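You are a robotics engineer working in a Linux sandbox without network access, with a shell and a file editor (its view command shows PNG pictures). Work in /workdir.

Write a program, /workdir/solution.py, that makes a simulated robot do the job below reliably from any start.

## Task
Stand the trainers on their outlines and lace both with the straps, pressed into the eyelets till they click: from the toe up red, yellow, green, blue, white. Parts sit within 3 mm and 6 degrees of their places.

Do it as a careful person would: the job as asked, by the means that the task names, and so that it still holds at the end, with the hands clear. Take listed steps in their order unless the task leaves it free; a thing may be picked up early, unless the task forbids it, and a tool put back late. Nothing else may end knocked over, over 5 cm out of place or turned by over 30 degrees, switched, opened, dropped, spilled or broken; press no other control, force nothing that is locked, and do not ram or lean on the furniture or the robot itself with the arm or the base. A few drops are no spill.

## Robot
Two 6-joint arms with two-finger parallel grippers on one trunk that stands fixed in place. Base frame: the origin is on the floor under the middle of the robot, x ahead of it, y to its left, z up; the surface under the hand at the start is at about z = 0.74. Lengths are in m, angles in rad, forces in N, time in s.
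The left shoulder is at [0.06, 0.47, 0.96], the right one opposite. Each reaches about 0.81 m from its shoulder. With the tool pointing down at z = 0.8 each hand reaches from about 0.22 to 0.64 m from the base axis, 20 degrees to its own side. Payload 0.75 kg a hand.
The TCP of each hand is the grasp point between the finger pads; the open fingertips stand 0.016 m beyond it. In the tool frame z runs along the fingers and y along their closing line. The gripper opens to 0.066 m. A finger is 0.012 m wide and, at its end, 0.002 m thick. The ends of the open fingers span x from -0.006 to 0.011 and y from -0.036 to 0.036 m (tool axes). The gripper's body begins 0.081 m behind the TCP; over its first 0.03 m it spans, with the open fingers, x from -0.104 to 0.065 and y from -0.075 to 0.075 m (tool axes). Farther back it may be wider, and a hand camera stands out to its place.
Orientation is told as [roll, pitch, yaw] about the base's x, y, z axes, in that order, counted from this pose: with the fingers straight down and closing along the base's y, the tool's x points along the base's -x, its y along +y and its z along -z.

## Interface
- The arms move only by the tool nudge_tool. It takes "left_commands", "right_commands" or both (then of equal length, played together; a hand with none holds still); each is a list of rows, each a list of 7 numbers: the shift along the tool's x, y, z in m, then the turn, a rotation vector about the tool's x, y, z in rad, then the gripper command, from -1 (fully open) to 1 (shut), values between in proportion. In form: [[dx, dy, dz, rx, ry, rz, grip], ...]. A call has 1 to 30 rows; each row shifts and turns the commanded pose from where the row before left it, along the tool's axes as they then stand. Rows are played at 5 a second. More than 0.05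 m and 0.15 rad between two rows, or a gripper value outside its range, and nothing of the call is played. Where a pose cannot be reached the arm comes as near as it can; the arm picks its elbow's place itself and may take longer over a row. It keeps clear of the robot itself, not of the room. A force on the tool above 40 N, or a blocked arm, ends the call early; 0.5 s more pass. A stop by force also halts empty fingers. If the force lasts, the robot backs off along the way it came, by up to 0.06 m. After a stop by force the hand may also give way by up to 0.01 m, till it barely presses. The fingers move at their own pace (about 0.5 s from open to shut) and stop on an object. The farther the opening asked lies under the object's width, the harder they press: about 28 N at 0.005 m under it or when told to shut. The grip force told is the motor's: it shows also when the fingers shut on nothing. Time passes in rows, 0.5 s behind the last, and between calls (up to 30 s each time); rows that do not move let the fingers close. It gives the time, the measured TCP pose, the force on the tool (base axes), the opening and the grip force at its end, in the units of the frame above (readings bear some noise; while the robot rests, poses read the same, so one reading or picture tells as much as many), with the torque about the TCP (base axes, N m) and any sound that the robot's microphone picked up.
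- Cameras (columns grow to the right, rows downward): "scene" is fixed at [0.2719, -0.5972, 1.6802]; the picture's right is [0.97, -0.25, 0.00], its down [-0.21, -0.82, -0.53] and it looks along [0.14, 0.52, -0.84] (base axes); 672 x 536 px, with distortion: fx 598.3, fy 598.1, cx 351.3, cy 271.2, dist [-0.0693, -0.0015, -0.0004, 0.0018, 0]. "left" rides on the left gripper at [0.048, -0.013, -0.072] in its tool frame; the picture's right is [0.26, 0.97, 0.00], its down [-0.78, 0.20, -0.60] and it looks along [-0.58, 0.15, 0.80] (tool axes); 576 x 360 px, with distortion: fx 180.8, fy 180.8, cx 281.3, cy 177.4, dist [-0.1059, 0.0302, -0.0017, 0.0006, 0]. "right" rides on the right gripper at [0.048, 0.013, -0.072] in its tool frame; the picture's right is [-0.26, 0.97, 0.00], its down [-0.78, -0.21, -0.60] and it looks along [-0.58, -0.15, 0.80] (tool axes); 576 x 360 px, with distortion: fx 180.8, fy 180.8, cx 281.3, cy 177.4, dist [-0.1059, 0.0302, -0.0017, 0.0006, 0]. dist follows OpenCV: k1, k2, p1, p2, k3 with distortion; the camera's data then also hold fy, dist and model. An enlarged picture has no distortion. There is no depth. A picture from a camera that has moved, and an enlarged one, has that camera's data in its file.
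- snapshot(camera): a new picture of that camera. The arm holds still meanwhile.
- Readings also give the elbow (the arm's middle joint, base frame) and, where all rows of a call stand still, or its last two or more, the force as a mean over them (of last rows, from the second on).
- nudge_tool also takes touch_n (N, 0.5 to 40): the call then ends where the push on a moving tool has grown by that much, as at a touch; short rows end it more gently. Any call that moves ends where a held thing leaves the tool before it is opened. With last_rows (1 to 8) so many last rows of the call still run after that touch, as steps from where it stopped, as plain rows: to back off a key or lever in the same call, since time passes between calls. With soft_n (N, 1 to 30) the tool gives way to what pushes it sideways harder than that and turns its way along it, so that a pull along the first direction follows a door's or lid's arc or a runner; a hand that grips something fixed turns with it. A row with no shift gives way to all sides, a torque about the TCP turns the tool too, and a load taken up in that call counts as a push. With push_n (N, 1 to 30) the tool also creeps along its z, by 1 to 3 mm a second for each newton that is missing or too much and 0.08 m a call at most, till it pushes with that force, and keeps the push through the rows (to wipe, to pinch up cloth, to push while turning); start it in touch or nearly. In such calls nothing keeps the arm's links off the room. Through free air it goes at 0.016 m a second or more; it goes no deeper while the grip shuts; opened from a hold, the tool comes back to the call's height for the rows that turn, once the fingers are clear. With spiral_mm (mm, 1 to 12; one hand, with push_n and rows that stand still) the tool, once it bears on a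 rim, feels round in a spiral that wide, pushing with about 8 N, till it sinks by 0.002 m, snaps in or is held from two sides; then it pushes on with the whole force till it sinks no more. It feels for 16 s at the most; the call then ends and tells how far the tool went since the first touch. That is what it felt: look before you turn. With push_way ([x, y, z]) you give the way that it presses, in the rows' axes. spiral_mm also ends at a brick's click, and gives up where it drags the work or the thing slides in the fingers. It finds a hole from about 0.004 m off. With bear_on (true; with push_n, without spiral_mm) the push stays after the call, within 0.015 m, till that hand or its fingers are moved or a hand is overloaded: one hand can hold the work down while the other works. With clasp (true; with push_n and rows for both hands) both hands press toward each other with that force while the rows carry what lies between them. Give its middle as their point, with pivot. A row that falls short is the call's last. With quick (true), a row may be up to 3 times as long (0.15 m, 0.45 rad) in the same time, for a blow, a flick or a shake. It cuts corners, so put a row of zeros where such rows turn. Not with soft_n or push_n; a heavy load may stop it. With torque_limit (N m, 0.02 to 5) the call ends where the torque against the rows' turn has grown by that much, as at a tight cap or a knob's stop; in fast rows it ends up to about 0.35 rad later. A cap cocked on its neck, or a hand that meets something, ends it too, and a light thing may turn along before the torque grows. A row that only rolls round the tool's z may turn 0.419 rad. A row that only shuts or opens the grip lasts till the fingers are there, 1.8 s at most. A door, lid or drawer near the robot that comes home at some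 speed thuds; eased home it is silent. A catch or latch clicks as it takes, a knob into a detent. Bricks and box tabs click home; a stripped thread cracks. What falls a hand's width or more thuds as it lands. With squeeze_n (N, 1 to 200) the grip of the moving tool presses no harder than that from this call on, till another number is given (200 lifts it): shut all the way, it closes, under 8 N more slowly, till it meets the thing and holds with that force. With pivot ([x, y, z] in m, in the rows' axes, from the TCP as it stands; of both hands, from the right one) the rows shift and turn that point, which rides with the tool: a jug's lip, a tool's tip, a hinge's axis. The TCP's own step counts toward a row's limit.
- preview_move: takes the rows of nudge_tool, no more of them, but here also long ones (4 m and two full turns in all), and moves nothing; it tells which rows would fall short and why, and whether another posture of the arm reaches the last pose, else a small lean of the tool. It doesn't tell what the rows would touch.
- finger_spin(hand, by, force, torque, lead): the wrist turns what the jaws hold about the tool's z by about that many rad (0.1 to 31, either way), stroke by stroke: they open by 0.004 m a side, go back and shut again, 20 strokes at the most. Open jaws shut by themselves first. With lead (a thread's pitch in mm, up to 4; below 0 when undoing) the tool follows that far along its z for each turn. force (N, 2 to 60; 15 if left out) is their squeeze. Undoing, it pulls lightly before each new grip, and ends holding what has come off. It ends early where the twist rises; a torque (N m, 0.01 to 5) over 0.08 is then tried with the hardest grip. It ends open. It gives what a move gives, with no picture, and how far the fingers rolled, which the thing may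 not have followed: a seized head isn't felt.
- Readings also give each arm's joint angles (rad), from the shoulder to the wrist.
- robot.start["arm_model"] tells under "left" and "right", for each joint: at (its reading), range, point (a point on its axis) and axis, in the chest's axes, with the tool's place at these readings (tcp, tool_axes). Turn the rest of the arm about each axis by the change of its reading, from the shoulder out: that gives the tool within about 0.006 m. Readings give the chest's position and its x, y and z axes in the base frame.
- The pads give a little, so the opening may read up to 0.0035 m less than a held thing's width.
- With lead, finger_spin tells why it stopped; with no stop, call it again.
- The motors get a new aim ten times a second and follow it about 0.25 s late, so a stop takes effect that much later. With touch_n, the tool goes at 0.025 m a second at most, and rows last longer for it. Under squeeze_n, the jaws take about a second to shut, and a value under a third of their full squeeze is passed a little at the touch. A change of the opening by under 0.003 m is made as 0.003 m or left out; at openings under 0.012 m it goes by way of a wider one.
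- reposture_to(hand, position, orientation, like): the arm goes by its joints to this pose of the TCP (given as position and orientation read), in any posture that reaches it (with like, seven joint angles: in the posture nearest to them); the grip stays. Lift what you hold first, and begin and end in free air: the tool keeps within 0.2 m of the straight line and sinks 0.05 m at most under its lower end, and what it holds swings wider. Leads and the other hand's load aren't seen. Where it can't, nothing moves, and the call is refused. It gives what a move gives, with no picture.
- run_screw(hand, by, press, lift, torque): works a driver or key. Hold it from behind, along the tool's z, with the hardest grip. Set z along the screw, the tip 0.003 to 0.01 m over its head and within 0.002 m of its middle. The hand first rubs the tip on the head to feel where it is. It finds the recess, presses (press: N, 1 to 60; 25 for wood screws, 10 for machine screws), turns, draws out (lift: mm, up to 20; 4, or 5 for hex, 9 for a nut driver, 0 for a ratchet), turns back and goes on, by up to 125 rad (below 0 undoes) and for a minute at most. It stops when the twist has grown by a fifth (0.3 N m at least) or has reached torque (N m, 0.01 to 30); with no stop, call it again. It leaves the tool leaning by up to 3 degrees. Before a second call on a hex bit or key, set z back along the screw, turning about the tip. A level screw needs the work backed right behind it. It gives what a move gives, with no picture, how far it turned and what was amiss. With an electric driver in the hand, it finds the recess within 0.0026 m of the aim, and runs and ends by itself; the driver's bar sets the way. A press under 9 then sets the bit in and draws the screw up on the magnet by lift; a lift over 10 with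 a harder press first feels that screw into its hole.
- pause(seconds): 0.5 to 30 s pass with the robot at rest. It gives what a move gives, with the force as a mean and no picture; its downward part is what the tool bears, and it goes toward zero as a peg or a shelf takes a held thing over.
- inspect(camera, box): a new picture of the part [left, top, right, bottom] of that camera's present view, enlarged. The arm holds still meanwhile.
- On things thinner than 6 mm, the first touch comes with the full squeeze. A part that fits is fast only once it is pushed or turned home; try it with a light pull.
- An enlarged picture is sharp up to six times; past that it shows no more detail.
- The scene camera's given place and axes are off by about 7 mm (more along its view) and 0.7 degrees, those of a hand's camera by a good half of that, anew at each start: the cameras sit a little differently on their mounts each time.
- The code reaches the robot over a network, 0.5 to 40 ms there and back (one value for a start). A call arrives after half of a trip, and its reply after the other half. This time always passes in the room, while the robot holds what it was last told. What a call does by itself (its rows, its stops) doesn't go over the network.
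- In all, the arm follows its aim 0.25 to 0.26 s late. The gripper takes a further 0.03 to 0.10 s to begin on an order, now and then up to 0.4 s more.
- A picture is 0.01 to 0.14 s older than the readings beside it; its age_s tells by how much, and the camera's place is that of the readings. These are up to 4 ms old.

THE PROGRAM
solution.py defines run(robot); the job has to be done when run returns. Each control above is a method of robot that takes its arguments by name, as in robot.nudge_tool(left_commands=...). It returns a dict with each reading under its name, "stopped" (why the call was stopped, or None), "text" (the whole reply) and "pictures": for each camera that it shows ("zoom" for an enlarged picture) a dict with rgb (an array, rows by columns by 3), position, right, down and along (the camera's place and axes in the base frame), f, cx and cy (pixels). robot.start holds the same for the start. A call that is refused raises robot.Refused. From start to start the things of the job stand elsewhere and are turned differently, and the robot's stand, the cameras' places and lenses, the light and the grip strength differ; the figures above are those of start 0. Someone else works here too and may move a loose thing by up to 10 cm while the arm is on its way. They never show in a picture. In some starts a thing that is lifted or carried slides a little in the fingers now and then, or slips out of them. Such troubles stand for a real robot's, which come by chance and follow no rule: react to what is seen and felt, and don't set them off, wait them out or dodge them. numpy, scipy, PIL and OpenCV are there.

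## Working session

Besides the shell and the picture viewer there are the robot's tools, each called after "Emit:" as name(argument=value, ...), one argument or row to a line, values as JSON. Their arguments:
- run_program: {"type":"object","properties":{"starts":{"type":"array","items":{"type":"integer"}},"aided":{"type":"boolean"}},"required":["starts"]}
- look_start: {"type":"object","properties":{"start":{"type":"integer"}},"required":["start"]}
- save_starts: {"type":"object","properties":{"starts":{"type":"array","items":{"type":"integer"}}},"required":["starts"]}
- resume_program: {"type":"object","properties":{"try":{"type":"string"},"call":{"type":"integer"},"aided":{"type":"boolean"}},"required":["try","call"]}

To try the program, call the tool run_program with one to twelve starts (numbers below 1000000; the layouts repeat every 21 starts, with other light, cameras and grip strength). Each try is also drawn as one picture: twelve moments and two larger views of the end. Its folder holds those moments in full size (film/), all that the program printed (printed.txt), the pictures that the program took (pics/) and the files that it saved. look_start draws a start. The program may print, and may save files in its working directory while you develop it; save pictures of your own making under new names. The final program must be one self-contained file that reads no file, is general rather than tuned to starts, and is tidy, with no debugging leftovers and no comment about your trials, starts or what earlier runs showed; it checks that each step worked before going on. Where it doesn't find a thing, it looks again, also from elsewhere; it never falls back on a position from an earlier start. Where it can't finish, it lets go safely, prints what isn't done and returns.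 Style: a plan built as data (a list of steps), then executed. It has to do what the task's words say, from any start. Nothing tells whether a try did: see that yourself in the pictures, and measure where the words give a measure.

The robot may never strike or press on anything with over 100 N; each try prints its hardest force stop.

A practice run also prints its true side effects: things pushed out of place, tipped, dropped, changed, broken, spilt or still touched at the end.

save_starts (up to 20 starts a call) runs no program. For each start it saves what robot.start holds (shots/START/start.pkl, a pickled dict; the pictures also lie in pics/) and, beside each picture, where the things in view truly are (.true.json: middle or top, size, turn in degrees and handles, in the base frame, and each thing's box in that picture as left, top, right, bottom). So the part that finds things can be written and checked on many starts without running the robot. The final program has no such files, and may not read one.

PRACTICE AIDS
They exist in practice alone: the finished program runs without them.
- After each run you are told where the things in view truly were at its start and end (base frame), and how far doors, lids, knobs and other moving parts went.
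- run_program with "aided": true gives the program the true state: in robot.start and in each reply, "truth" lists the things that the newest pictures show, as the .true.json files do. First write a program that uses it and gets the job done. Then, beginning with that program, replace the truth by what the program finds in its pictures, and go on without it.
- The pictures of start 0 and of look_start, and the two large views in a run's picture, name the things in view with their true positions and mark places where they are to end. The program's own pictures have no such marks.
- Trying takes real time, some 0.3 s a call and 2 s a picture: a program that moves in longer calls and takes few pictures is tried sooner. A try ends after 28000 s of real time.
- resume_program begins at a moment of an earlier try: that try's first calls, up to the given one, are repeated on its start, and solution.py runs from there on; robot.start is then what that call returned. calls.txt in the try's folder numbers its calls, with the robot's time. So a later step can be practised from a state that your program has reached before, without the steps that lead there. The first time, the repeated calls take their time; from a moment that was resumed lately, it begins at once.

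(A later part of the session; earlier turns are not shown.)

```bash
cd /workdir; wc -l src/*.py; ls runs | tail -20
```

```text
  105 src/10_geometry.py
  176 src/20_shapes.py
  270 src/30_vision.py
  335 src/40_arm.py
   46 src/50_calibration.py
  168 src/60_spotting.py
  178 src/70_trainer.py
   75 src/75_grasps.py
  389 src/80_strap.py
  121 src/90_main.py
 1863 total
045_start8
046_start8
047_start8
048_start8
049_start8
050_start8
051_start8
052_start8
053_start8
054_start8
055_start8
056_start8
057_start10
057_start11
057_start15
057_start16
057_start2
057_start3
057_start6
057_start9
```

```bash
cd /workdir; cat src/10_geometry.py src/20_shapes.py src/30_vision.py
```

```text
"""Stand two trainers on their outlines and lace them with press-in straps.

Every part is found by fitting its outline to enlarged pictures, so that it is
known relative to the fingers that are about to touch it.  Lengths are in
metres unless a name or a factor MM says otherwise.
"""
import re

import cv2
import numpy as np
from scipy.interpolate import CubicSpline
from scipy.optimize import least_squares
from scipy.spatial.transform import Rotation

MM = 0.001
DEG = np.pi / 180
X, Y, Z = np.eye(3)
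TABLE = 0.74
WORKSPACE = np.array([[0.18, -0.5, TABLE], [0.82, 0.58, TABLE + 0.03]])
CLEAR = TABLE + 0.175


class Failed(Exception):
    """A step did not work."""


# ---------------------------------------------------------------- geometry

def unit(v):
    v = np.asarray(v, float)
    return v / np.linalg.norm(v, axis=-1, keepdims=True)


def rot(vector):
    return cv2.Rodrigues(np.asarray(vector, float))[0]


def rotvec(matrix):
    return Rotation.from_matrix(matrix[:3, :3]).as_rotvec()


def pose(rotation=None, place=None):
    out = np.eye(4)
    if rotation is not None:
        out[:3, :3] = rotation
    if place is not None:
        out[:3, 3] = place
    return out


def shift(vector):
    return pose(None, vector)


def step(six):
    """The pose for a shift and a rotation vector."""
    return pose(rot(six[3:]), six[:3])


def between(a, b):
    """Shift and rotation vector that lead from pose a to pose b, in a's axes."""
    d = inverse(a) @ b
    return np.r_[d[:3, 3], rotvec(d)]


def inverse(m):
    return pose(m[:3, :3].T, -m[:3, :3].T @ m[:3, 3])


def carry(m, points):
    return np.asarray(points) @ m[:3, :3].T + m[:3, 3]


def frame(z, y, place):
    """The pose with this z axis whose y axis is as near to y as it can be."""
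    z = unit(z)
    y = unit(y - z * np.dot(y, z))
    return pose(np.c_[np.cross(y, z), y, z], place)


def flat(x, y, z, yaw):
    return pose(rot(Z * yaw), [x, y, z])


def yaw_of(m):
    return np.arctan2(m[1, 0], m[0, 0])


def heading(azimuth):
    return np.array([np.cos(azimuth), np.sin(azimuth), 0.0])


def downward(tilt, azimuth):
    """The direction that points down and leans by tilt toward azimuth."""
    return np.sin(tilt) * heading(azimuth) - np.cos(tilt) * Z


def gap(a, b):
    return np.linalg.norm(a[:3, 3] - b[:3, 3])


def angle(a, b):
    return np.linalg.norm(rotvec(a[:3, :3].T @ b[:3, :3]))


# ------------------------------------------------------------------ shapes
# Strap axes: x along it, z up (the pins point down), origin midway between
# the undersides of its two heads.  Trainer axes: x from toe to heel, origin
# under its middle.  Tip axes: the tool's, origin midway between the fingertips.

COLOURS = ("red", "yellow", "green", "blue", "white")
PIN_SPAN = dict(zip(COLOURS, np.array([48.55, 53.1, 54.8, 56.5, 59.5]) * MM))
PIN_LENGTH = 8.5 * MM
BLOCK_HALF = np.array([7.94, 4.47, 5.39]) * MM
BLOCK = np.array([0, 0, 9.56]) * MM
EYELETS = np.array([
    [[-33.30, -24.46, 80.59], [-33.29, 24.09, 80.59]],
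    [[-17.40, -27.20, 89.41], [-17.40, 25.91, 89.41]],
    [[-1.55, -28.22, 98.26], [-1.55, 26.57, 98.26]],
    [[14.32, -29.06, 107.10], [14.32, 27.43, 107.10]],
    [[30.38, -30.57, 114.70], [30.38, 28.95, 114.70]]]) * MM
EYELET_SLOPES = np.array([30, 30, 30, 30, 20]) * DEG
SEAT_HEIGHT = 2.9 * MM
BOARD = TABLE + 0.0125
RACK = TABLE + 0.014
OUTLINES_APART = 0.136
TIP = shift([0.0025, 0, 0.016])
FULL_OPENING = 0.066


def circle(count):
    t = np.linspace(0, 2 * np.pi, count, endpoint=False)
    return np.c_[np.cos(t), np.sin(t), np.zeros(count)]


class Solid:
    """A union of convex lumps, seen by its silhouette."""

    def __init__(self, lumps, shown=None):
        self.lumps = lumps
        self.points = np.vstack(lumps)
        self.shown = shown

    def hulls(self, picture, where):
        for lump in self.lumps:
            uv = picture.project(carry(where, lump))
            order = cv2.convexHull(uv.astype(np.float32), returnPoints=False)[:, 0]
            yield lump[order], uv[order]

    def outline(self, picture, where, spacing=4.0):
        """Points on the silhouette and its outward normals in the picture."""
        points, normals, owners, sides = [], [], [], []
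        for k, (corners, uv) in enumerate(self.hulls(picture, where)):
            edge = np.roll(uv, -1, 0) - uv
            length = np.linalg.norm(edge, axis=1) + 1e-9
            out = np.c_[edge[:, 1], -edge[:, 0]] / length[:, None]
            out *= np.sign((out * (uv - uv.mean(0))).sum())
            sides.append((out, (out * uv).sum(1)))
            run = np.r_[0, np.cumsum(length)]
            at = np.arange(spacing / 2, run[-1], spacing)
            i = np.searchsorted(run, at) - 1
            part = ((at - run[i]) / length[i])[:, None]
            points.append(corners[i] * (1 - part) + np.roll(corners, -1, 0)[i] * part)
            normals.append(out[i])
            owners.append(np.full(len(i), k))
        points, normals, owners = map(np.concatenate, (points, normals, owners))
        probes = picture.project(carry(where, points)) + 1.5 * normals
        keep = self.shown(points) if self.shown else np.ones(len(points), bool)
        for k, (out, offset) in enumerate(sides):
            keep &= (owners == k) | ((probes @ out.T - offset).max(1) > 0)
        return points[keep], normals[keep]

    def mask(self, picture, where):
        out = np.zeros(picture.rgb.shape[:2], np.uint8)
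        for _, uv in self.hulls(picture, where):
            corners = np.round(np.clip(uv, -8000, 8000) * 8).astype(np.int32)
            cv2.fillConvexPoly(out, corners, 1, shift=3)
        return out


def strap_solid(colour):
    half, ring = PIN_SPAN[colour] / 2, circle(16)
    t = np.linspace(0, np.pi / 2, 4)
    ball = np.array([[np.cos(a) * np.cos(b), np.cos(a) * np.sin(b), np.sin(a)]
                     for a in t for b in t])
    corner = BLOCK_HALF + (ball - 1) * 2.4 * MM
    lumps = [BLOCK + np.vstack([corner * [i, j, k]
                                for i in (-1, 1) for j in (-1, 1) for k in (-1, 1)])]
    for end in (-1, 1):
        for profile in ([(3.9, 0), (3.9, 3.04), (3.06, 3.88)],
                        [(1.44, 0), (1.44, -6.9), (0.6, -8.5)]):
            lumps.append(np.vstack([(ring * r + Z * z) * MM + X * end * half
                                    for r, z in profile]))
        cuts = [X * end * x + MM * (ring[:, [2, 0, 1]] * [0, 3.23, 1.7]
                                    + Z * (7.11 - 5.05 * (x / half) ** 1.94))
                for x in np.linspace(7 * MM, half - 2 * MM, 4)]
        lumps += [np.vstack(cuts[i:i + 2]) for i in range(3)]
    return Solid(lumps)


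STRAPS = {colour: strap_solid(colour) for colour in COLOURS}
SEATED = {colour: Solid(solid.lumps, lambda points: points[:, 2] > -MM) for colour, solid in STRAPS.items()}


def turned(strap, vector):
    """A strap's pose after a turn about its block."""
    return strap @ pose(rot(vector), BLOCK) @ shift(-BLOCK)


def finger_solid(opening, length=0.022):
    lumps = [np.array([[x, side * (opening / 2 + y), -back]
                       for back in (0, length)
                       for x, skew in ((4.95 * MM + 0.199 * back, 0.028),
                                       (-4.95 * MM - 0.339 * back, -0.028))
                       for y in (0.089 * back - 0.09 * MM, 1.48 * MM + (0.408 + skew) * back)])
             for side in (-1, 1)]
    return Solid(lumps, lambda points: points[:, 2] > 0.002 - length)


def lattice(low, high, spacing):
    """Points that fill a box."""
    axes = [np.linspace(a, b, int((b - a) / spacing) + 2) for a, b in zip(low, high)]
    return np.stack(np.meshgrid(*axes), -1).reshape(-1, len(axes))


HAND = MM * np.vstack([lattice(low, high, 16) for low, high in (
    ([-22, -75, -120], [22, 75, -97]),
    ([-107, -24, -150], [-30, 24, -97]),
    ([30, -28, -110], [63, 28, -88]),
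    ([-35, -40, -220], [35, 40, -120]))])


class Eyelets:
    """The metal rings of one trainer, seen by their inner and outer edges."""

    RADIUS, WIRE = 3.45 * MM, 0.7 * MM

    def __init__(self, mirrored):
        self.pairs = EYELETS * [1, -1 if mirrored else 1, 1]
        self.points = self.pairs.reshape(-1, 3)

    def rings(self):
        """For each ring: its middle, its axis and its spokes."""
        for pair, slope in zip(self.pairs, EYELET_SLOPES):
            for middle in pair:
                lean = rot(-Y * slope) @ rot(-X * np.sign(middle[1]) * 7.5 * DEG)
                yield middle, lean[:, 2], self.RADIUS * circle(14) @ lean.T

    def outline(self, picture, where):
        eye = carry(inverse(where), picture.pose[:3, 3])
        points, outward = [], []
        for middle, axis, spokes in self.rings():
            across = unit(np.cross(np.cross(axis, spokes), middle + spokes - eye))
            for sign in (1, -1):
                points.append(middle + spokes + sign * self.WIRE * across)
                outward.append(sign * across)
        points, outward = np.vstack(points), np.vstack(outward)
        uv = picture.project(carry(where, points))
        return points, unit(picture.project(carry(where, points + outward * 1e-4)) - uv)


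class Outline:
    """A sole's outline painted on the board, in the axes of the trainer that belongs there."""

    SIDES = [-1.7, 18.5, 35.8, 40.0, 38.2, 34.8, 40.2, 49.8, 52.4, 49.9, 41.5, 28.0, 10.8,
             -8.0, -26.5, -41.2, -50.3, -52.4, -47.6, -42.5, -42.9, -44.0, -39.4, -22.1, -1.7]

    def __init__(self, mirrored):
        side = CubicSpline(np.linspace(0, 2 * np.pi, len(self.SIDES)), self.SIDES, bc_type="periodic")
        t = np.linspace(0, 2 * np.pi, 160, endpoint=False)
        mirror = [1, -1 if mirrored else 1, 1]
        self.points = np.c_[148.0 * np.cos(t), side(t), 0 * t] * mirror * MM
        self.outward = unit(np.c_[side(t, 1), 148.0 * np.sin(t), 0 * t]) * mirror

    def outline(self, picture, where):
        along = np.cross(Z, self.outward)
        uv, beside, out = (picture.project(carry(where, self.points + 1e-4 * way))
                           for way in (0, along, self.outward))
        normals = unit(beside - uv)[:, ::-1] * [1, -1]
        return self.points, normals * np.sign((normals * (out - uv)).sum(1))[:, None]

# ------------------------------------------------------------------ vision

def blur(image, sigma):
    return cv2.GaussianBlur(image, (0, 0), sigma)


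def is_wood(r, g, b):
    """1 where the logarithms of the channels have the hue of wood, else 0."""
    return np.float32((abs(r - b - 0.8) < 0.4) & (abs(g - (r + b) / 2 - 0.06) < 0.1))


def camera_pose(data):
    u, _, v = np.linalg.svd(np.c_[data["right"], data["down"], data["along"]])
    return pose(u @ v, data["position"])


class Picture:
    """An enlarged picture, which has no distortion, and where it was taken from."""

    def __init__(self, data, where, joints=None):
        self.rgb = data["rgb"]
        self.f = data["f"]
        self.centre = np.array([data["cx"], data["cy"]])
        self.size = np.array(self.rgb.shape[1::-1])
        self.pose = where
        self.joints = joints
        self.hidden = np.zeros(self.rgb.shape[:2], np.uint8)
        self.layers = {}
        self.evens_out_light = True

    def local(self, points):
        return (np.asarray(points) - self.pose[:3, 3]) @ self.pose[:3, :3]

    def project(self, points):
        p = self.local(points)
        return p[..., :2] / np.maximum(p[..., 2:], 1e-3) * self.f + self.centre

    def on_level(self, uv, height):
        """Where the rays through these pixels meet the level at this height."""
        xy = (np.asarray(uv, float) - self.centre) / self.f
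        rays = np.c_[xy, np.ones(len(xy))] @ self.pose[:3, :3].T
        return self.pose[:3, 3] + rays * ((height - self.pose[2, 3]) / rays[:, 2])[:, None]

    def pixels_per_metre(self, point):
        return self.f / self.local(point)[2]

    def shows(self, uv):
        inside = (uv > 2).all(-1) & (uv < self.size - 3).all(-1)
        i = np.clip(uv, 0, self.size - 1).astype(int)
        return inside & (self.hidden[i[..., 1], i[..., 0]] == 0)

    def hide(self, solid, where, margin=3):
        grown = cv2.dilate(solid.mask(self, where), np.ones((2 * margin + 1,) * 2, np.uint8))
        self.hidden = self.hidden | grown

    def layer(self, name):
        """A grey picture that is high where the pixels look like the named stuff."""
        if name not in self.layers:
            r, g, b = cv2.split(blur(self.rgb.astype(np.float32), 0.7))
            light = (r + g + b + 60) / 2
            total = light if self.evens_out_light else 200
            self.layers[name] = {
                "red": lambda: (r - 1.5 * g + 0.5 * b) / total,
                "yellow": lambda: ((r + g) / 2 - b) / total,
                "green": lambda: (g - (r + b) / 2) / total,
                "blue": lambda: (b - r) / total,
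                "white": lambda: (np.minimum(np.minimum(r, g), b) - 1.5 * np.maximum(r - b - light / 8, 0)) / 255,
                "metal": lambda: np.minimum(np.minimum(r, g), b) / 255,
                "finger": lambda: -np.minimum(np.maximum(np.maximum(r, g), b), 130) / 255,
                "paint": lambda: (b - r) / total,
                "wood": lambda: is_wood(*(np.log(blur(c, 1.3) + 10) for c in (r, g, b))),
            }[name]()
        return self.layers[name]


def sample(layer, uv):
    uv = uv.astype(np.float32)
    return cv2.remap(layer, uv[..., 0], uv[..., 1], cv2.INTER_LINEAR,
                     borderMode=cv2.BORDER_REPLICATE)


def nearest_edges(layer, uv, normals, reach, shaded):
    """How far along each normal the layer falls off most steeply, and how steeply.

    A shaded thing may also be darker than what lies behind it.
    """
    s = np.arange(-np.ceil(reach) - 1, np.ceil(reach) + 2)
    values = sample(layer, uv[:, None] + s[None, :, None] * normals[:, None])
    fall, s = values[:, :-2] - values[:, 2:], s[1:-1]
    if shaded:
        fall = np.maximum(fall, -0.8 * fall)
    k = np.clip((fall * np.exp(-(s / reach) ** 2)).argmax(1), 1, len(s) - 2)
    before, peak, after = (fall[np.arange(len(k)), k + d] for d in (-1, 0, 1))
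    fine = (after - before) / (2 * np.maximum(2 * peak - before - after, 1e-6))
    return s[k] + np.clip(fine, -1, 1), peak


class Fit:
    """A shape's pose, refined from a guess by the edges in one picture.

    spread: how far the guess may be off, as shifts and turns in the shape's axes.
    reach: how far from the guess an edge is looked for at first.
    """

    def __init__(self, picture, shape, stuff, guess, spread, reach, contrast=0.02):
        self.picture, self.pose = picture, guess
        self.support, self.count, self.information = 0.0, 0, np.zeros((6, 6))
        stiffness = 1 / np.asarray(spread, float) ** 2
        layer = picture.layer(stuff)
        first = reach * picture.pixels_per_metre(carry(guess, shape.points.mean(0)))
        reaches = [r for r in first * 0.62 ** np.arange(8) if r > 3.5] + [3.5, 3, 3]
        for r in reaches:
            points, normals = shape.outline(picture, self.pose)
            uv = picture.project(carry(self.pose, points))
            seen = picture.shows(uv)
            if seen.sum() < 12:
                return
            points, normals, uv = points[seen], normals[seen], uv[seen]
            along, steep = nearest_edges(blur(layer, r / 10) if r > 8 else layer, uv, normals, r,
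                                         stuff == "white")
            targets = uv + normals * along[:, None]
            clear = np.clip(steep / max(np.percentile(steep, 60), 1e-4), 0, 1) ** 2
            scale = max(r / 4, 0.7)
            for _ in range(3):
                world = carry(self.pose, points)
                miss = ((picture.project(world) - targets) * normals).sum(1)
                p = picture.local(world)
                pull = np.c_[normals, -(normals * p[:, :2]).sum(1) / p[:, 2]] * picture.f / p[:, 2:]
                pull = pull @ picture.pose[:3, :3].T @ self.pose[:3, :3]
                slope = np.c_[pull, np.cross(points, pull)]
                weight = clear / (scale ** 2 + miss ** 2) / 4
                self.information = slope.T @ (slope * weight[:, None])
                self.pose = self.pose @ step(-np.linalg.solve(
                    self.information + np.diag(stiffness),
                    slope.T @ (weight * miss) + stiffness * between(guess, self.pose)))
        tangents = normals[:, ::-1] * [1, -1]
        askew = abs(sample(layer, (targets + tangents)[None]) - sample(layer, (targets - tangents)[None]))[0]
        agree = (abs(miss) < 1.3) & (steep > contrast) & (askew < 0.7 * steep)
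        self.support, self.count = agree.mean(), int(agree.sum())


def spread(shifts, turns):
    """Six uncertainties from millimetres and degrees, each one number or three."""
    return np.r_[np.broadcast_to(shifts, 3) * MM, np.broadcast_to(turns, 3) * DEG]


def slide(picture, solid, stuff, where, reach, part=None):
    """The shift in pixels, up to reach, that best lays a silhouette on the picture."""
    scale = picture.pixels_per_metre(carry(where, solid.points.mean(0)))
    fine, wide = max(0.4 * MM * scale, 1), 1.8 * MM * scale
    mask = solid.mask(picture, where).astype(np.float32)
    pattern = blur(mask, fine) - blur(mask, wide)
    if part is not None:
        pattern *= part
    layer = picture.layer(stuff)
    pad = int(reach * scale)
    seen = (picture.hidden == 0).astype(np.float32)
    detail = seen * (blur(layer, fine) - blur(layer * seen, wide) / (blur(seen, wide) + 1e-3))
    detail = cv2.copyMakeBorder(detail, *[pad] * 4, cv2.BORDER_CONSTANT, value=0)
    _, score, _, at = cv2.minMaxLoc(cv2.matchTemplate(detail, pattern, cv2.TM_CCORR))
    return np.array(at, float) - pad, score / max((pattern ** 2).sum(), 1e-6)


def bright_rings(picture, diameter):
    """Middles of the bright rings of about this many pixels that lie on black."""
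    layer = picture.layer("metal")
    size = int(diameter) | 1
    ridges = cv2.morphologyEx(layer, cv2.MORPH_TOPHAT, np.ones((size, size), np.uint8))
    bright = ((ridges > 0.13) & (layer - ridges < 0.27)).astype(np.uint8)
    _, labels, stats, _ = cv2.connectedComponentsWithStats(bright)
    found = []
    for x, y, w, h, _ in stats[1:]:
        if 0.55 * diameter < max(w, h) < 1.9 * diameter and min(w, h) > 0.25 * diameter:
            middle = np.array([x + (w - 1) / 2, y + (h - 1) / 2])
            if layer[int(middle[1] + 0.5), int(middle[0] + 0.5)] < 0.75 * layer[y:y + h, x:x + w].max():
                found.append(middle)
    return np.array(found).reshape(-1, 2)


def spot_eyelets(picture, eyelets, near, radius):
    """Roughly, the pose of a trainer whose eyelets lie within radius of a point."""
    model, floor = eyelets.points, near[2] - eyelets.points[:, 2].mean()
    uv = bright_rings(picture, 8.3 * MM * picture.pixels_per_metre(near))
    uv = uv[np.linalg.norm(picture.on_level(uv, near[2]) - near, axis=1) < radius]
    if len(uv) < 6:
        return None
    places = np.array([picture.on_level(uv, floor + point[2])[:, :2] for point in model])
    best, best_score = None, 5.0
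    for a, b in ((0, 6), (1, 7), (2, 8), (3, 9), (0, 1), (4, 5), (8, 9)):
        span = (model[b] - model[a])[:2]
        seen = places[b][None] - places[a][:, None]
        fitting = abs(np.linalg.norm(seen, axis=2) / np.linalg.norm(span) - 1) < 0.15
        for i, j in zip(*np.nonzero(fitting)):
            yaw = np.arctan2(*seen[i, j][::-1]) - np.arctan2(*span[::-1])
            middle = places[a, i] + places[b, j] - (rot(Z * yaw) @ (model[a] + model[b]))[:2]
            guess = flat(*middle / 2, floor, yaw)
            misses = np.linalg.norm(places - carry(guess, model)[:, None, :2], axis=2)
            score = np.exp(-(misses.min(1) / (6 * MM)) ** 2).sum()
            if score > best_score:
                best, best_score = guess, score
    return best


def fit_eyelets(picture, eyelets, guess, doubt, reach=6 * MM):
    """Fit a trainer by its rings, each sought within reach of where the guess has it."""
    layer, middles, targets = picture.layer("metal"), [], []
    for middle, _, spokes in eyelets.rings():
        scale = picture.pixels_per_metre(carry(guess, middle))
        shifts = scale * lattice([-reach] * 2, [reach] * 2, 0.4 * MM)[:, None]
        inner, wire, outer = (picture.project(carry(guess, middle + k * spokes)) + shifts
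                              for k in (0.45, 1, 1.55))
        ridge = sample(layer, wire) - np.maximum(sample(layer, inner), sample(layer, outer))
        score = (np.clip(ridge, -0.05, 0.15) * picture.shows(wire)).mean(1)
        if score.max() > 0.05:
            middles.append(middle)
            targets.append(picture.project(carry(guess, middle))
                           + shifts[score > 0.93 * score.max(), 0].mean(0))
    centre = shift(eyelets.points.mean(0))

    def residuals(six):
        seen = picture.project(carry(guess @ centre @ step(six) @ inverse(centre), middles))
        return np.r_[(seen - targets).ravel() / (0.3 * MM * scale), six / doubt]

    if middles:
        six = least_squares(residuals, np.zeros(6), x_scale=0.01, loss="soft_l1").x
        six = least_squares(residuals, six, x_scale=0.01, loss="cauchy").x
        guess = guess @ centre @ step(six) @ inverse(centre)
    return Fit(picture, eyelets, "metal", guess, doubt, 0.8 * MM)


def find_eyelets(picture, eyelets, near, radius):
    """The pose of a trainer near a point; the rows look alike, so their neighbours are tried too."""
    guess = spot_eyelets(picture, eyelets, near, radius)
    if guess is None:
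        return None
    row = (eyelets.pairs[2] - eyelets.pairs[1]).mean(0)
    fits = [fit_eyelets(picture, eyelets, guess @ shift(k * row), spread(15, 8), 8 * MM)
            for k in (0, -1, 1)]
    return max(fits, key=lambda fit: fit.count).pose


class Map:
    """A level of the room seen from above, redrawn from a picture."""

    def __init__(self, picture, low, high, height, spacing):
        self.picture, self.low, self.spacing = picture, np.array(low[:2]), spacing
        x, y = np.meshgrid(*(np.arange(a, b, spacing) for a, b in zip(low[:2], high[:2])))
        self.points = np.stack([x, y, np.full_like(x, height)], -1)
        self.uv = picture.project(self.points)

    def layer(self, name):
        fine = self.spacing * self.picture.pixels_per_metre(self.points.mean((0, 1)))
        return sample(blur(self.picture.layer(name), 0.3 * fine), self.uv)


def spot_board(picture):
    """Roughly, the pose of the point midway between the two outlines."""
    seen = Map(picture, *WORKSPACE, BOARD, 3 * MM)
    paint, best = np.clip(seen.layer("paint"), -0.35, 0), (0.4, None)
    for yaw in np.arange(-20, 21, 2.5) * DEG:
        pattern = np.zeros((89, 109), np.uint8)
        for side in (-1, 1):
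            points = (Outline(side > 0).points + Y * side * OUTLINES_APART / 2) @ rot(Z * yaw).T
            cv2.fillPoly(pattern, [np.round(points[:, :2] / seen.spacing + [54, 44]).astype(int)], 1)
        match = cv2.matchTemplate(paint, pattern.astype(np.float32), cv2.TM_CCOEFF_NORMED)
        _, score, _, (column, row) = cv2.minMaxLoc(match)
        if score > best[0]:
            best = score, flat(*seen.points[row + 44, column + 54], yaw)
    return best[1]
```

```bash
cd /workdir; cat src/40_arm.py src/50_calibration.py
```

```text
# -------------------------------------------------------------------- arms

MOVING_JOINTS = [0, 1, 3, 4, 5, 6]
AT_REST = np.diag([-1.0, 1, -1])
SCATTER = np.array([1.0, 1.8, 3.0, 3.5, 3.0, 3.5]) * 1e-3
STIFFNESS = np.array([150.0, 205, 205, 45, 50, 10])
ROOM = np.array([0.2, 0.1, 0.55, 0.3, 0.25, 0.25])
ROW_SHIFT, ROW_TURN, MOST_ROWS = 0.048, 0.145, 30


class Arm:
    """One arm: its kinematics, its calibration and what it was last told.

    Poses are true poses of the tip.  The joints' readings are off by constant
    angles, which are learned from pictures; they also trail their aim by a
    sag plus friction, which is learned from every free move.
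    """

    def __init__(self, robot, name):
        self.robot, self.name = robot, name
        self.side = 1 if name == "left" else -1
        start = robot.start
        model = start["arm_model"][name]
        points = np.array(model["point"]) + start["chest position"]
        self.shoulder = points[1]
        ends = [points[1], points[3], points[5], np.add(model["tcp"], start["chest position"])]
        self.links = np.linalg.norm(np.diff(ends, axis=0), axis=1)
        upper = points[3] - points[1]
        self.crank = np.arctan2(np.hypot(*upper[:2]), upper[2]) - model["at"][1]
        self.limits = np.array(model["range"])[MOVING_JOINTS].T + [[0.004], [-0.004]]
        self.limits[0, 2] = self.crank + 0.1
        self.limits[0, 4] = 0.1
        self.offsets, self.calibrated, self.sounds = np.zeros(6), False, []
        self.parked = self.tip_at(np.array([-1.85 * self.side, -0.6, 2.35, 0, 0.95, 0]))
        self.note(start)
        self.aim = self.joints.copy()
        self.grip = -1.0
        self.lens = start["pictures"][name]
        self.mount = inverse(self.tip) @ camera_pose(self.lens)
        self.lag = np.array([[0, -8, 0, 0, 0, 0], [3, 17, 9, 6, 5, 5]]).T * 1e-3
        self.lag_doubt = np.array([np.diag([s, s / 2]) ** 2 for s in self.lag[:, 1]])

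    def tool(self, q):
        turn = rot(Z * q[0])
        forearm = turn @ rot(Y * (q[1] + q[2]))
        hand = forearm @ rot(Z * q[3]) @ rot(Y * q[4]) @ rot(Z * q[5])
        ways = np.c_[turn @ rot(Y * (q[1] + self.crank))[:, 2], forearm[:, 2], hand[:, 2]]
        return pose(hand, self.shoulder + ways @ self.links)

    def solve(self, tool):
        """Joint angles for a pose of the tool; the arm stretches toward what is too far."""
        upper, fore, hand = self.links
        wrist = tool[:3, 3] - hand * tool[:3, 2] - self.shoulder
        bend = np.arccos(np.clip((wrist @ wrist - upper ** 2 - fore ** 2) / (2 * upper * fore), -1, 1))
        lean = (np.arctan2(np.hypot(*wrist[:2]), wrist[2])
                - np.arctan2(fore * np.sin(bend), upper + fore * np.cos(bend)))
        waist = np.arctan2(wrist[1], wrist[0])
        r = (rot(Z * waist) @ rot(Y * (lean + bend))).T @ tool[:3, :3]
        return np.array([waist, lean - self.crank, bend + self.crank, np.arctan2(r[1, 2], r[0, 2]),
                         np.arccos(np.clip(r[2, 2], -1, 1)), np.arctan2(r[2, 1], -r[2, 0])])

    def tip_at(self, joints):
        return self.tool(joints + self.offsets) @ TIP

    @property
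    def tip(self):
        return self.tip_at(self.joints)

    def joints_for(self, tip):
        return self.solve(tip @ inverse(TIP)) - self.offsets

    def strain(self, tip):
        """How near a pose brings the joints to the ends of their ranges; infinite if beyond."""
        q = self.joints_for(tip)
        room = np.minimum(q - self.limits[0], self.limits[1] - q) / ROOM
        return (np.maximum(1 - room, 0) ** 2).sum() if room.min() > 0 else np.inf

    def reaches(self, tip):
        return self.strain(tip) < np.inf

    def note(self, reply):
        turn = Rotation.from_euler("xyz", reply[self.name + "_orientation"]).as_matrix()
        self.joints = self.solve(pose(turn @ AT_REST, reply[self.name + "_position"]))
        self.opening = reply[self.name + "_gripper_width"]
        self.force = np.array(reply[self.name + "_contact_force"])
        self.sounds += re.findall("snap|pop", str(reply.get("heard")))
        self.reply = reply

    def set_opening(self, opening):
        """Choose the opening that the next rows ask for."""
        self.grip = float(np.clip(1 - 2 * opening / FULL_OPENING, -1, 1))

    def rows_to(self, aims):
        """Rows that lead the commanded pose through these joint angles."""
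        rows, last = [], self.aim
        for aim in aims:
            six = between(self.tool(last), self.tool(aim))
            parts = max(np.linalg.norm(six[:3]) / ROW_SHIFT, np.linalg.norm(six[3:]) / ROW_TURN)
            if parts > 1:
                self.aim, before = last, self.aim
                rows += self.rows_to(np.linspace(last, aim, int(parts) + 2)[1:])
                self.aim = before
            else:
                rows.append([*map(float, six), self.grip])
            last = aim
        return rows

    def play(self, aims, **options):
        """Send the arm through these aims and return the last reply."""
        rows = self.rows_to(aims)
        for first in range(0, len(rows), MOST_ROWS):
            reply = self.robot.nudge_tool(
                **{self.name + "_commands": rows[first:first + MOST_ROWS]}, **options)
            self.note(reply)
            if "out of reach" in reply["text"]:
                self.regain_aim()
                return dict(reply, stopped="a pose was out of reach")
            if reply["stopped"]:
                self.aim = self.joints
                return reply
        self.aim = np.array(aims[-1])
        return reply

    def regain_aim(self):
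        """After a row has fallen short the commanded pose is unknown; name one just above the hand."""
        self.aim = self.joints
        above = shift(Z * 0.02) @ self.tool(self.joints)
        try:
            self.note(self.robot.reposture_to(
                hand=self.name, position=above[:3, 3].tolist(), like=self.reply[self.name + "_joint angles"],
                orientation=Rotation.from_matrix(above[:3, :3] @ AT_REST).as_euler("xyz").tolist()))
        except self.robot.Refused:
            return
        self.aim = self.solve(above)

    def follow(self, path, rest=0, learn=True, **options):
        """Move the joints along a path, leading each by as much as it trails."""
        start, last, aims = self.joints, self.joints, []
        for q in path:
            way = np.where(abs(q - last) * len(path) > [4e-4, 4e-4, 6e-4, 3e-3, 1e-3, 3e-3],
                           np.sign(q - last), 0)
            aims.append(np.clip(q + self.lag[:, 0] + way * self.lag[:, 1], *self.limits))
            pace, last = abs(q - last), q
        reply = self.play(aims + aims[-1:] * rest, **options)
        if learn and not reply["stopped"]:
            self.learn_lag(way, pace * 0.5 ** rest, self.joints - start, path[-1] - start)
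        return reply

    def learn_lag(self, way, pace, moved, wanted):
        travel = np.linalg.norm(moved)
        for j in range(6):
            size = self.lag[j, 1]
            self.lag_doubt[j] += np.diag([0.12 + min(travel, 1) * 0.6, 0.06 + min(travel, 1) * 0.2]) ** 2 * size ** 2
            if way[j]:
                trail = self.aim[j] - self.joints[j]
                if abs(wanted[j]) > 1e-3 and moved[j] / wanted[j] < 0.25:
                    trail += way[j] * 0.12 * size
                h = np.array([1, way[j]])
                gain = self.lag_doubt[j] @ h / (h @ self.lag_doubt[j] @ h + (SCATTER[j] + 0.1 * pace[j]) ** 2)
                self.lag[j] += gain * (trail - h @ self.lag[j])
                self.lag_doubt[j] -= np.outer(gain, h @ self.lag_doubt[j])
                self.lag[j, 1] = np.clip(self.lag[j, 1], 1.5e-3, 0.03)

    def line(self, target, stride=0.03, start=None):
        """Joint angles along the straight way to a pose."""
        start = self.tip if start is None else start
        six = between(start, target)
        count = int(max(np.linalg.norm(six[:3]) / stride, np.linalg.norm(six[3:]) / 0.13)) + 1
        return [self.joints_for(start @ step(six * k / count)) for k in range(1, count + 1)]

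    def swing(self, target, start=None):
        """Joint angles along the way to a pose on which all joints turn evenly."""
        first = self.joints if start is None else self.joints_for(start)
        last = self.joints_for(target)
        marks = [self.tool(q) for q in np.linspace(first, last, 9)]
        count = max(max(gap(a, b) / 0.042, angle(a, b) / 0.135) for a, b in zip(marks, marks[1:]))
        return list(np.linspace(first, last, int(8 * count) + 2)[1:])

    def move(self, *targets, stride=0.03, rest=1, **options):
        """Go straight through these poses."""
        path, start = [], self.tip
        for target in targets:
            if not self.reaches(target):
                raise Failed(f"the {self.name} arm cannot reach there")
            path += self.line(target, stride, start)
            start = target
        return self.follow(path, rest, **options)

    def raised(self, tip):
        """The pose straight above this one at which the hand clears all that stands."""
        lowest = min(carry(tip, HAND)[:, 2].min(), tip[2, 3])
        return shift(Z * max(CLEAR - lowest, 0)) @ tip

    def way_to(self, target):
        """Joint angles along the way up, across and down to a pose."""
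        up, over = self.raised(self.tip), self.raised(target)
        path = self.line(up, 0.04) if gap(up, self.tip) > 0.005 else []
        path += path[-1:] + [self.joints_for(self.raised(self.tip_at(q))) for q in self.swing(over, up)]
        if gap(over, target) > 0.005:
            path += path[-1:] + self.line(target, 0.035, over)
        return path

    def is_free(self, target, *further):
        """Whether the way to a pose, and on through further ones, keeps clear of the robot itself."""
        way = self.way_to(target)
        tools = [self.tool(q) for q in (self.aim, *way[::-max(len(way) // 8, 1)][::-1],
                                        *map(self.joints_for, further))]
        rows = [[*map(float, between(a, b)), self.grip] for a, b in zip(tools, tools[1:])]
        return "fall short" not in self.robot.preview_move(**{self.name + "_commands": rows})["text"]

    def travel(self, target):
        """Go up, across and down to a pose; near full stretch, friction alone may stop a move."""
        if not self.reaches(target):
            raise Failed(f"the {self.name} arm cannot reach there")
        for _ in range(5):
            start = self.tip
            away = (target - start)[:3, 3]
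            near = angle(start, target) < 0.3 and (np.linalg.norm(away) < 0.06 or np.hypot(*away[:2]) < 0.015)
            stopped = self.follow(self.line(target) if near else self.way_to(target), rest=1)["stopped"]
            if not stopped or "force" not in stopped:
                return
            if gap(start, self.tip) < 2 * MM:
                break
        raise Failed("a move was stopped: " + stopped)

    def ease(self, way, stride):
        """Move by a shift while in touch with something; how far the tip has come along it."""
        start = self.tip
        self.follow(self.line(shift(way) @ start, stride), rest=1, learn=False)
        return unit(way) @ (self.tip - start)[:3, 3]

    def rest(self, pushing=0.0):
        """Stay where the hand is, pressing down with no more than this force."""
        self.play([self.joints + self.lag[:, 0] + self.leads_for(-Z * pushing, self.joints)])

    def release(self, pushing=0.0):
        """Open the fingers a little and draw them back."""
        self.rest(pushing)
        self.work_fingers(max(self.opening, 0.012) + 0.009)
        self.ease(-0.025 * self.tip[:3, 2], 0.008)

    def let_go(self):
        """Lower whatever the fingers hold till it rests, and release it."""
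        if self.grip == 1:
            for _ in range(25 if self.opening > MM else 0):
                if self.ease(-0.012 * Z, 0.006) < 0.004:
                    break
            self.release()

    def leads_for(self, force, joints):
        """By how much the aims must lead the joints for the tip to push with a force."""
        here = self.tip_at(joints)[:3, 3]
        levers = np.array([self.tip_at(joints + d)[:3, 3] - here for d in np.eye(6) * 1e-4]) / 1e-4
        return levers @ force / STIFFNESS

    def work_fingers(self, opening, **options):
        """Open or shut without moving."""
        self.set_opening(opening)
        return self.play([self.aim], **options)

    def view(self, point, tilt, azimuth, distance, roll=0.0, lead=17 * DEG):
        """Bring the camera to see a point along a slanted way, by lead clear of the tool's axis."""
        for more in np.arange(0, 50, 5) * DEG:
            way = downward(tilt + more, azimuth)
            turn = frame(way, heading(azimuth + 90 * DEG + roll), point)[:3, :3] @ rot(Y * lead)
            view = pose(turn, point - way * distance - turn @ self.mount[:3, 3])
            view = shift(way * gap(view, self.raised(view)) / way[2]) @ view
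            if self.strain(view) < 0.3 and self.is_free(view):
                self.travel(view)
                return True
        return False

    def look(self, points, margin=0.01):
        """An enlarged picture of these points from the hand's camera."""
        data = enlarge(self.robot, self.name, self.lens, self.tip @ self.mount, points, margin)
        picture = Picture(data, self.tip @ self.mount, self.joints)
        picture.hide(finger_solid(self.opening, 0.045), self.tip)
        return picture


def enlarge(robot, camera, lens, where, points, margin):
    """The camera's data and enlarged picture for a box round these points."""
    local = carry(inverse(where), np.reshape(points, (-1, 3)))
    local = np.vstack([local + margin * d for d in (X, -X, Y, -Y)])
    local[:, 2] = np.maximum(local[:, 2], np.linalg.norm(local[:, :2], axis=1) / 2)
    matrix = np.array([[lens["f"], 0, lens["cx"]], [0, lens.get("fy", lens["f"]), lens["cy"]], [0, 0, 1]])
    uv = cv2.projectPoints(local, np.zeros(3), np.zeros(3), matrix,
                           np.asarray(lens.get("dist", np.zeros(5)), float))[0].reshape(-1, 2)
    size = np.array(lens["rgb"].shape[1::-1])
    low, high = np.clip(uv.min(0), 0, size), np.clip(uv.max(0), 0, size)
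    half = size / 2 * np.clip(((high - low) / size).max(), 1 / 6, 1)
    middle = np.clip((low + high) / 2, half, size - half)
    box = [int(round(v)) for v in (*(middle - half), *(middle + half))]
    return robot.inspect(camera=camera, box=box)["pictures"]["zoom"]


def survey(robot):
    """The workspace as the scene camera shows it, pieced together from enlarged pictures."""
    lens = robot.start["pictures"]["scene"]
    where, tile = camera_pose(lens), np.array(lens["rgb"].shape[1::-1])
    f = np.linalg.norm(where[:3, 3] - WORKSPACE.mean(0)) / (0.7 * MM)
    local = carry(inverse(where), lattice(*WORKSPACE, 0.02))
    uv = local[:, :2] / local[:, 2:] * f
    low, size = uv.min(0), np.ptp(uv, axis=0).astype(int)
    rgb, hidden = np.zeros((*size[::-1], 3), np.uint8), np.ones(size[::-1], np.uint8)
    part = size / np.ceil(size / (0.97 * tile))
    for corner in np.unique(np.minimum((uv - low) // part, np.round(size / part) - 1), axis=0):
        edges = (low + part * (corner + lattice([-0.05] * 2, [1.05] * 2, 2))) / f
        data = enlarge(robot, "scene", lens, where, carry(where, np.c_[edges, np.ones(4)]), 0)
        zoom = f / data["f"]
        warp = np.c_[np.eye(2) * zoom, -low - zoom * np.array([data["cx"], data["cy"]])]
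        covered = cv2.warpAffine(np.full(tile[::-1], 255, np.uint8), warp, size) == 255
        rgb[covered], hidden[covered] = cv2.warpAffine(data["rgb"], warp, size)[covered], 0
    picture = Picture(dict(rgb=rgb, f=f, cx=-low[0], cy=-low[1]), where)
    picture.hidden = hidden
    return picture


def together(*moves):
    """Lead both arms through their paths at once; each move is (arm, path)."""
    plans = {arm: [q + arm.lag[:, 0] for q in path] for arm, path in moves}
    rows = {arm: arm.rows_to(aims) for arm, aims in plans.items()}
    count = max(map(len, rows.values())) + 2
    for arm in rows:
        rows[arm] += [[0.0] * 6 + [arm.grip]] * (count - len(rows[arm]))
    for first in range(0, count, MOST_ROWS):
        reply = arm.robot.nudge_tool(**{arm.name + "_commands": rows[arm][first:first + MOST_ROWS]
                                        for arm in rows})
        for arm in rows:
            arm.note(reply)
            arm.aim = arm.joints if reply["stopped"] else plans[arm][-1]
        if reply["stopped"]:
            return


# ------------------------------------------------------------- calibration

def find_fingers(arm):
    """Learn where the camera sits by the fingertips in its picture; False if unclear."""
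    fingers = finger_solid(arm.opening)
    ends = np.array([lump[:4].mean(0) for lump in fingers.lumps])
    picture = arm.look(carry(arm.tip, ends), 0.016)
    picture.hidden[:] = 0
    rows, columns = np.mgrid[:picture.size[1], :picture.size[0]]
    seen = []
    for lump, uv in zip(fingers.lumps, picture.project(carry(arm.tip, ends))):
        near = np.hypot(columns - uv[0], rows - uv[1]) < 0.1 * picture.f
        seen.append(uv + slide(picture, Solid([lump]), "finger", arm.tip, 0.012, near)[0])
    off = least_squares(lambda d: (picture.project(carry(arm.tip, ends + d)) - seen).ravel(),
                        np.zeros(3), x_scale=MM).x
    fit = Fit(picture, fingers, "finger", arm.tip @ shift(off), spread(10, 0.4), 2 * MM)
    if fit.support < 0.6 or gap(fit.pose, arm.tip) > 0.015:
        return False
    arm.mount = inverse(fit.pose) @ picture.pose
    return True


def learn_offsets(arm, outlines, trainers):
    """Learn the joints' offsets from views of an outline and of a standing trainer.

    Returns the pose of the outline.
    """
    def seen(fit, x):
        camera = arm.tool(fit.picture.joints + x[:6]) @ TIP @ arm.mount @ step(x[10:])
        return camera @ inverse(fit.picture.pose) @ fit.pose

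    def residuals(x):
        misses = [between(flat(*x[6:10]), seen(fit, x)) / spread(0.6, 0.3) for fit in outlines]
        for fit in trainers:
            stands = seen(fit, x)
            misses.append([(stands[2, 3] - TABLE) / MM, *stands[:2, 2] / (0.4 * DEG)])
        return np.concatenate([*misses, x[:6] / (1.7 * DEG), [(x[8] - BOARD) / MM],
                               x[10:] / spread(0.5, 0.25)])

    first = outlines[0].pose
    x = np.r_[arm.offsets, first[:2, 3], BOARD, yaw_of(first), np.zeros(6)]
    x = least_squares(residuals, x, x_scale=0.01, loss="soft_l1").x
    arm.offsets = x[:6]
    return flat(*x[6:10])
```

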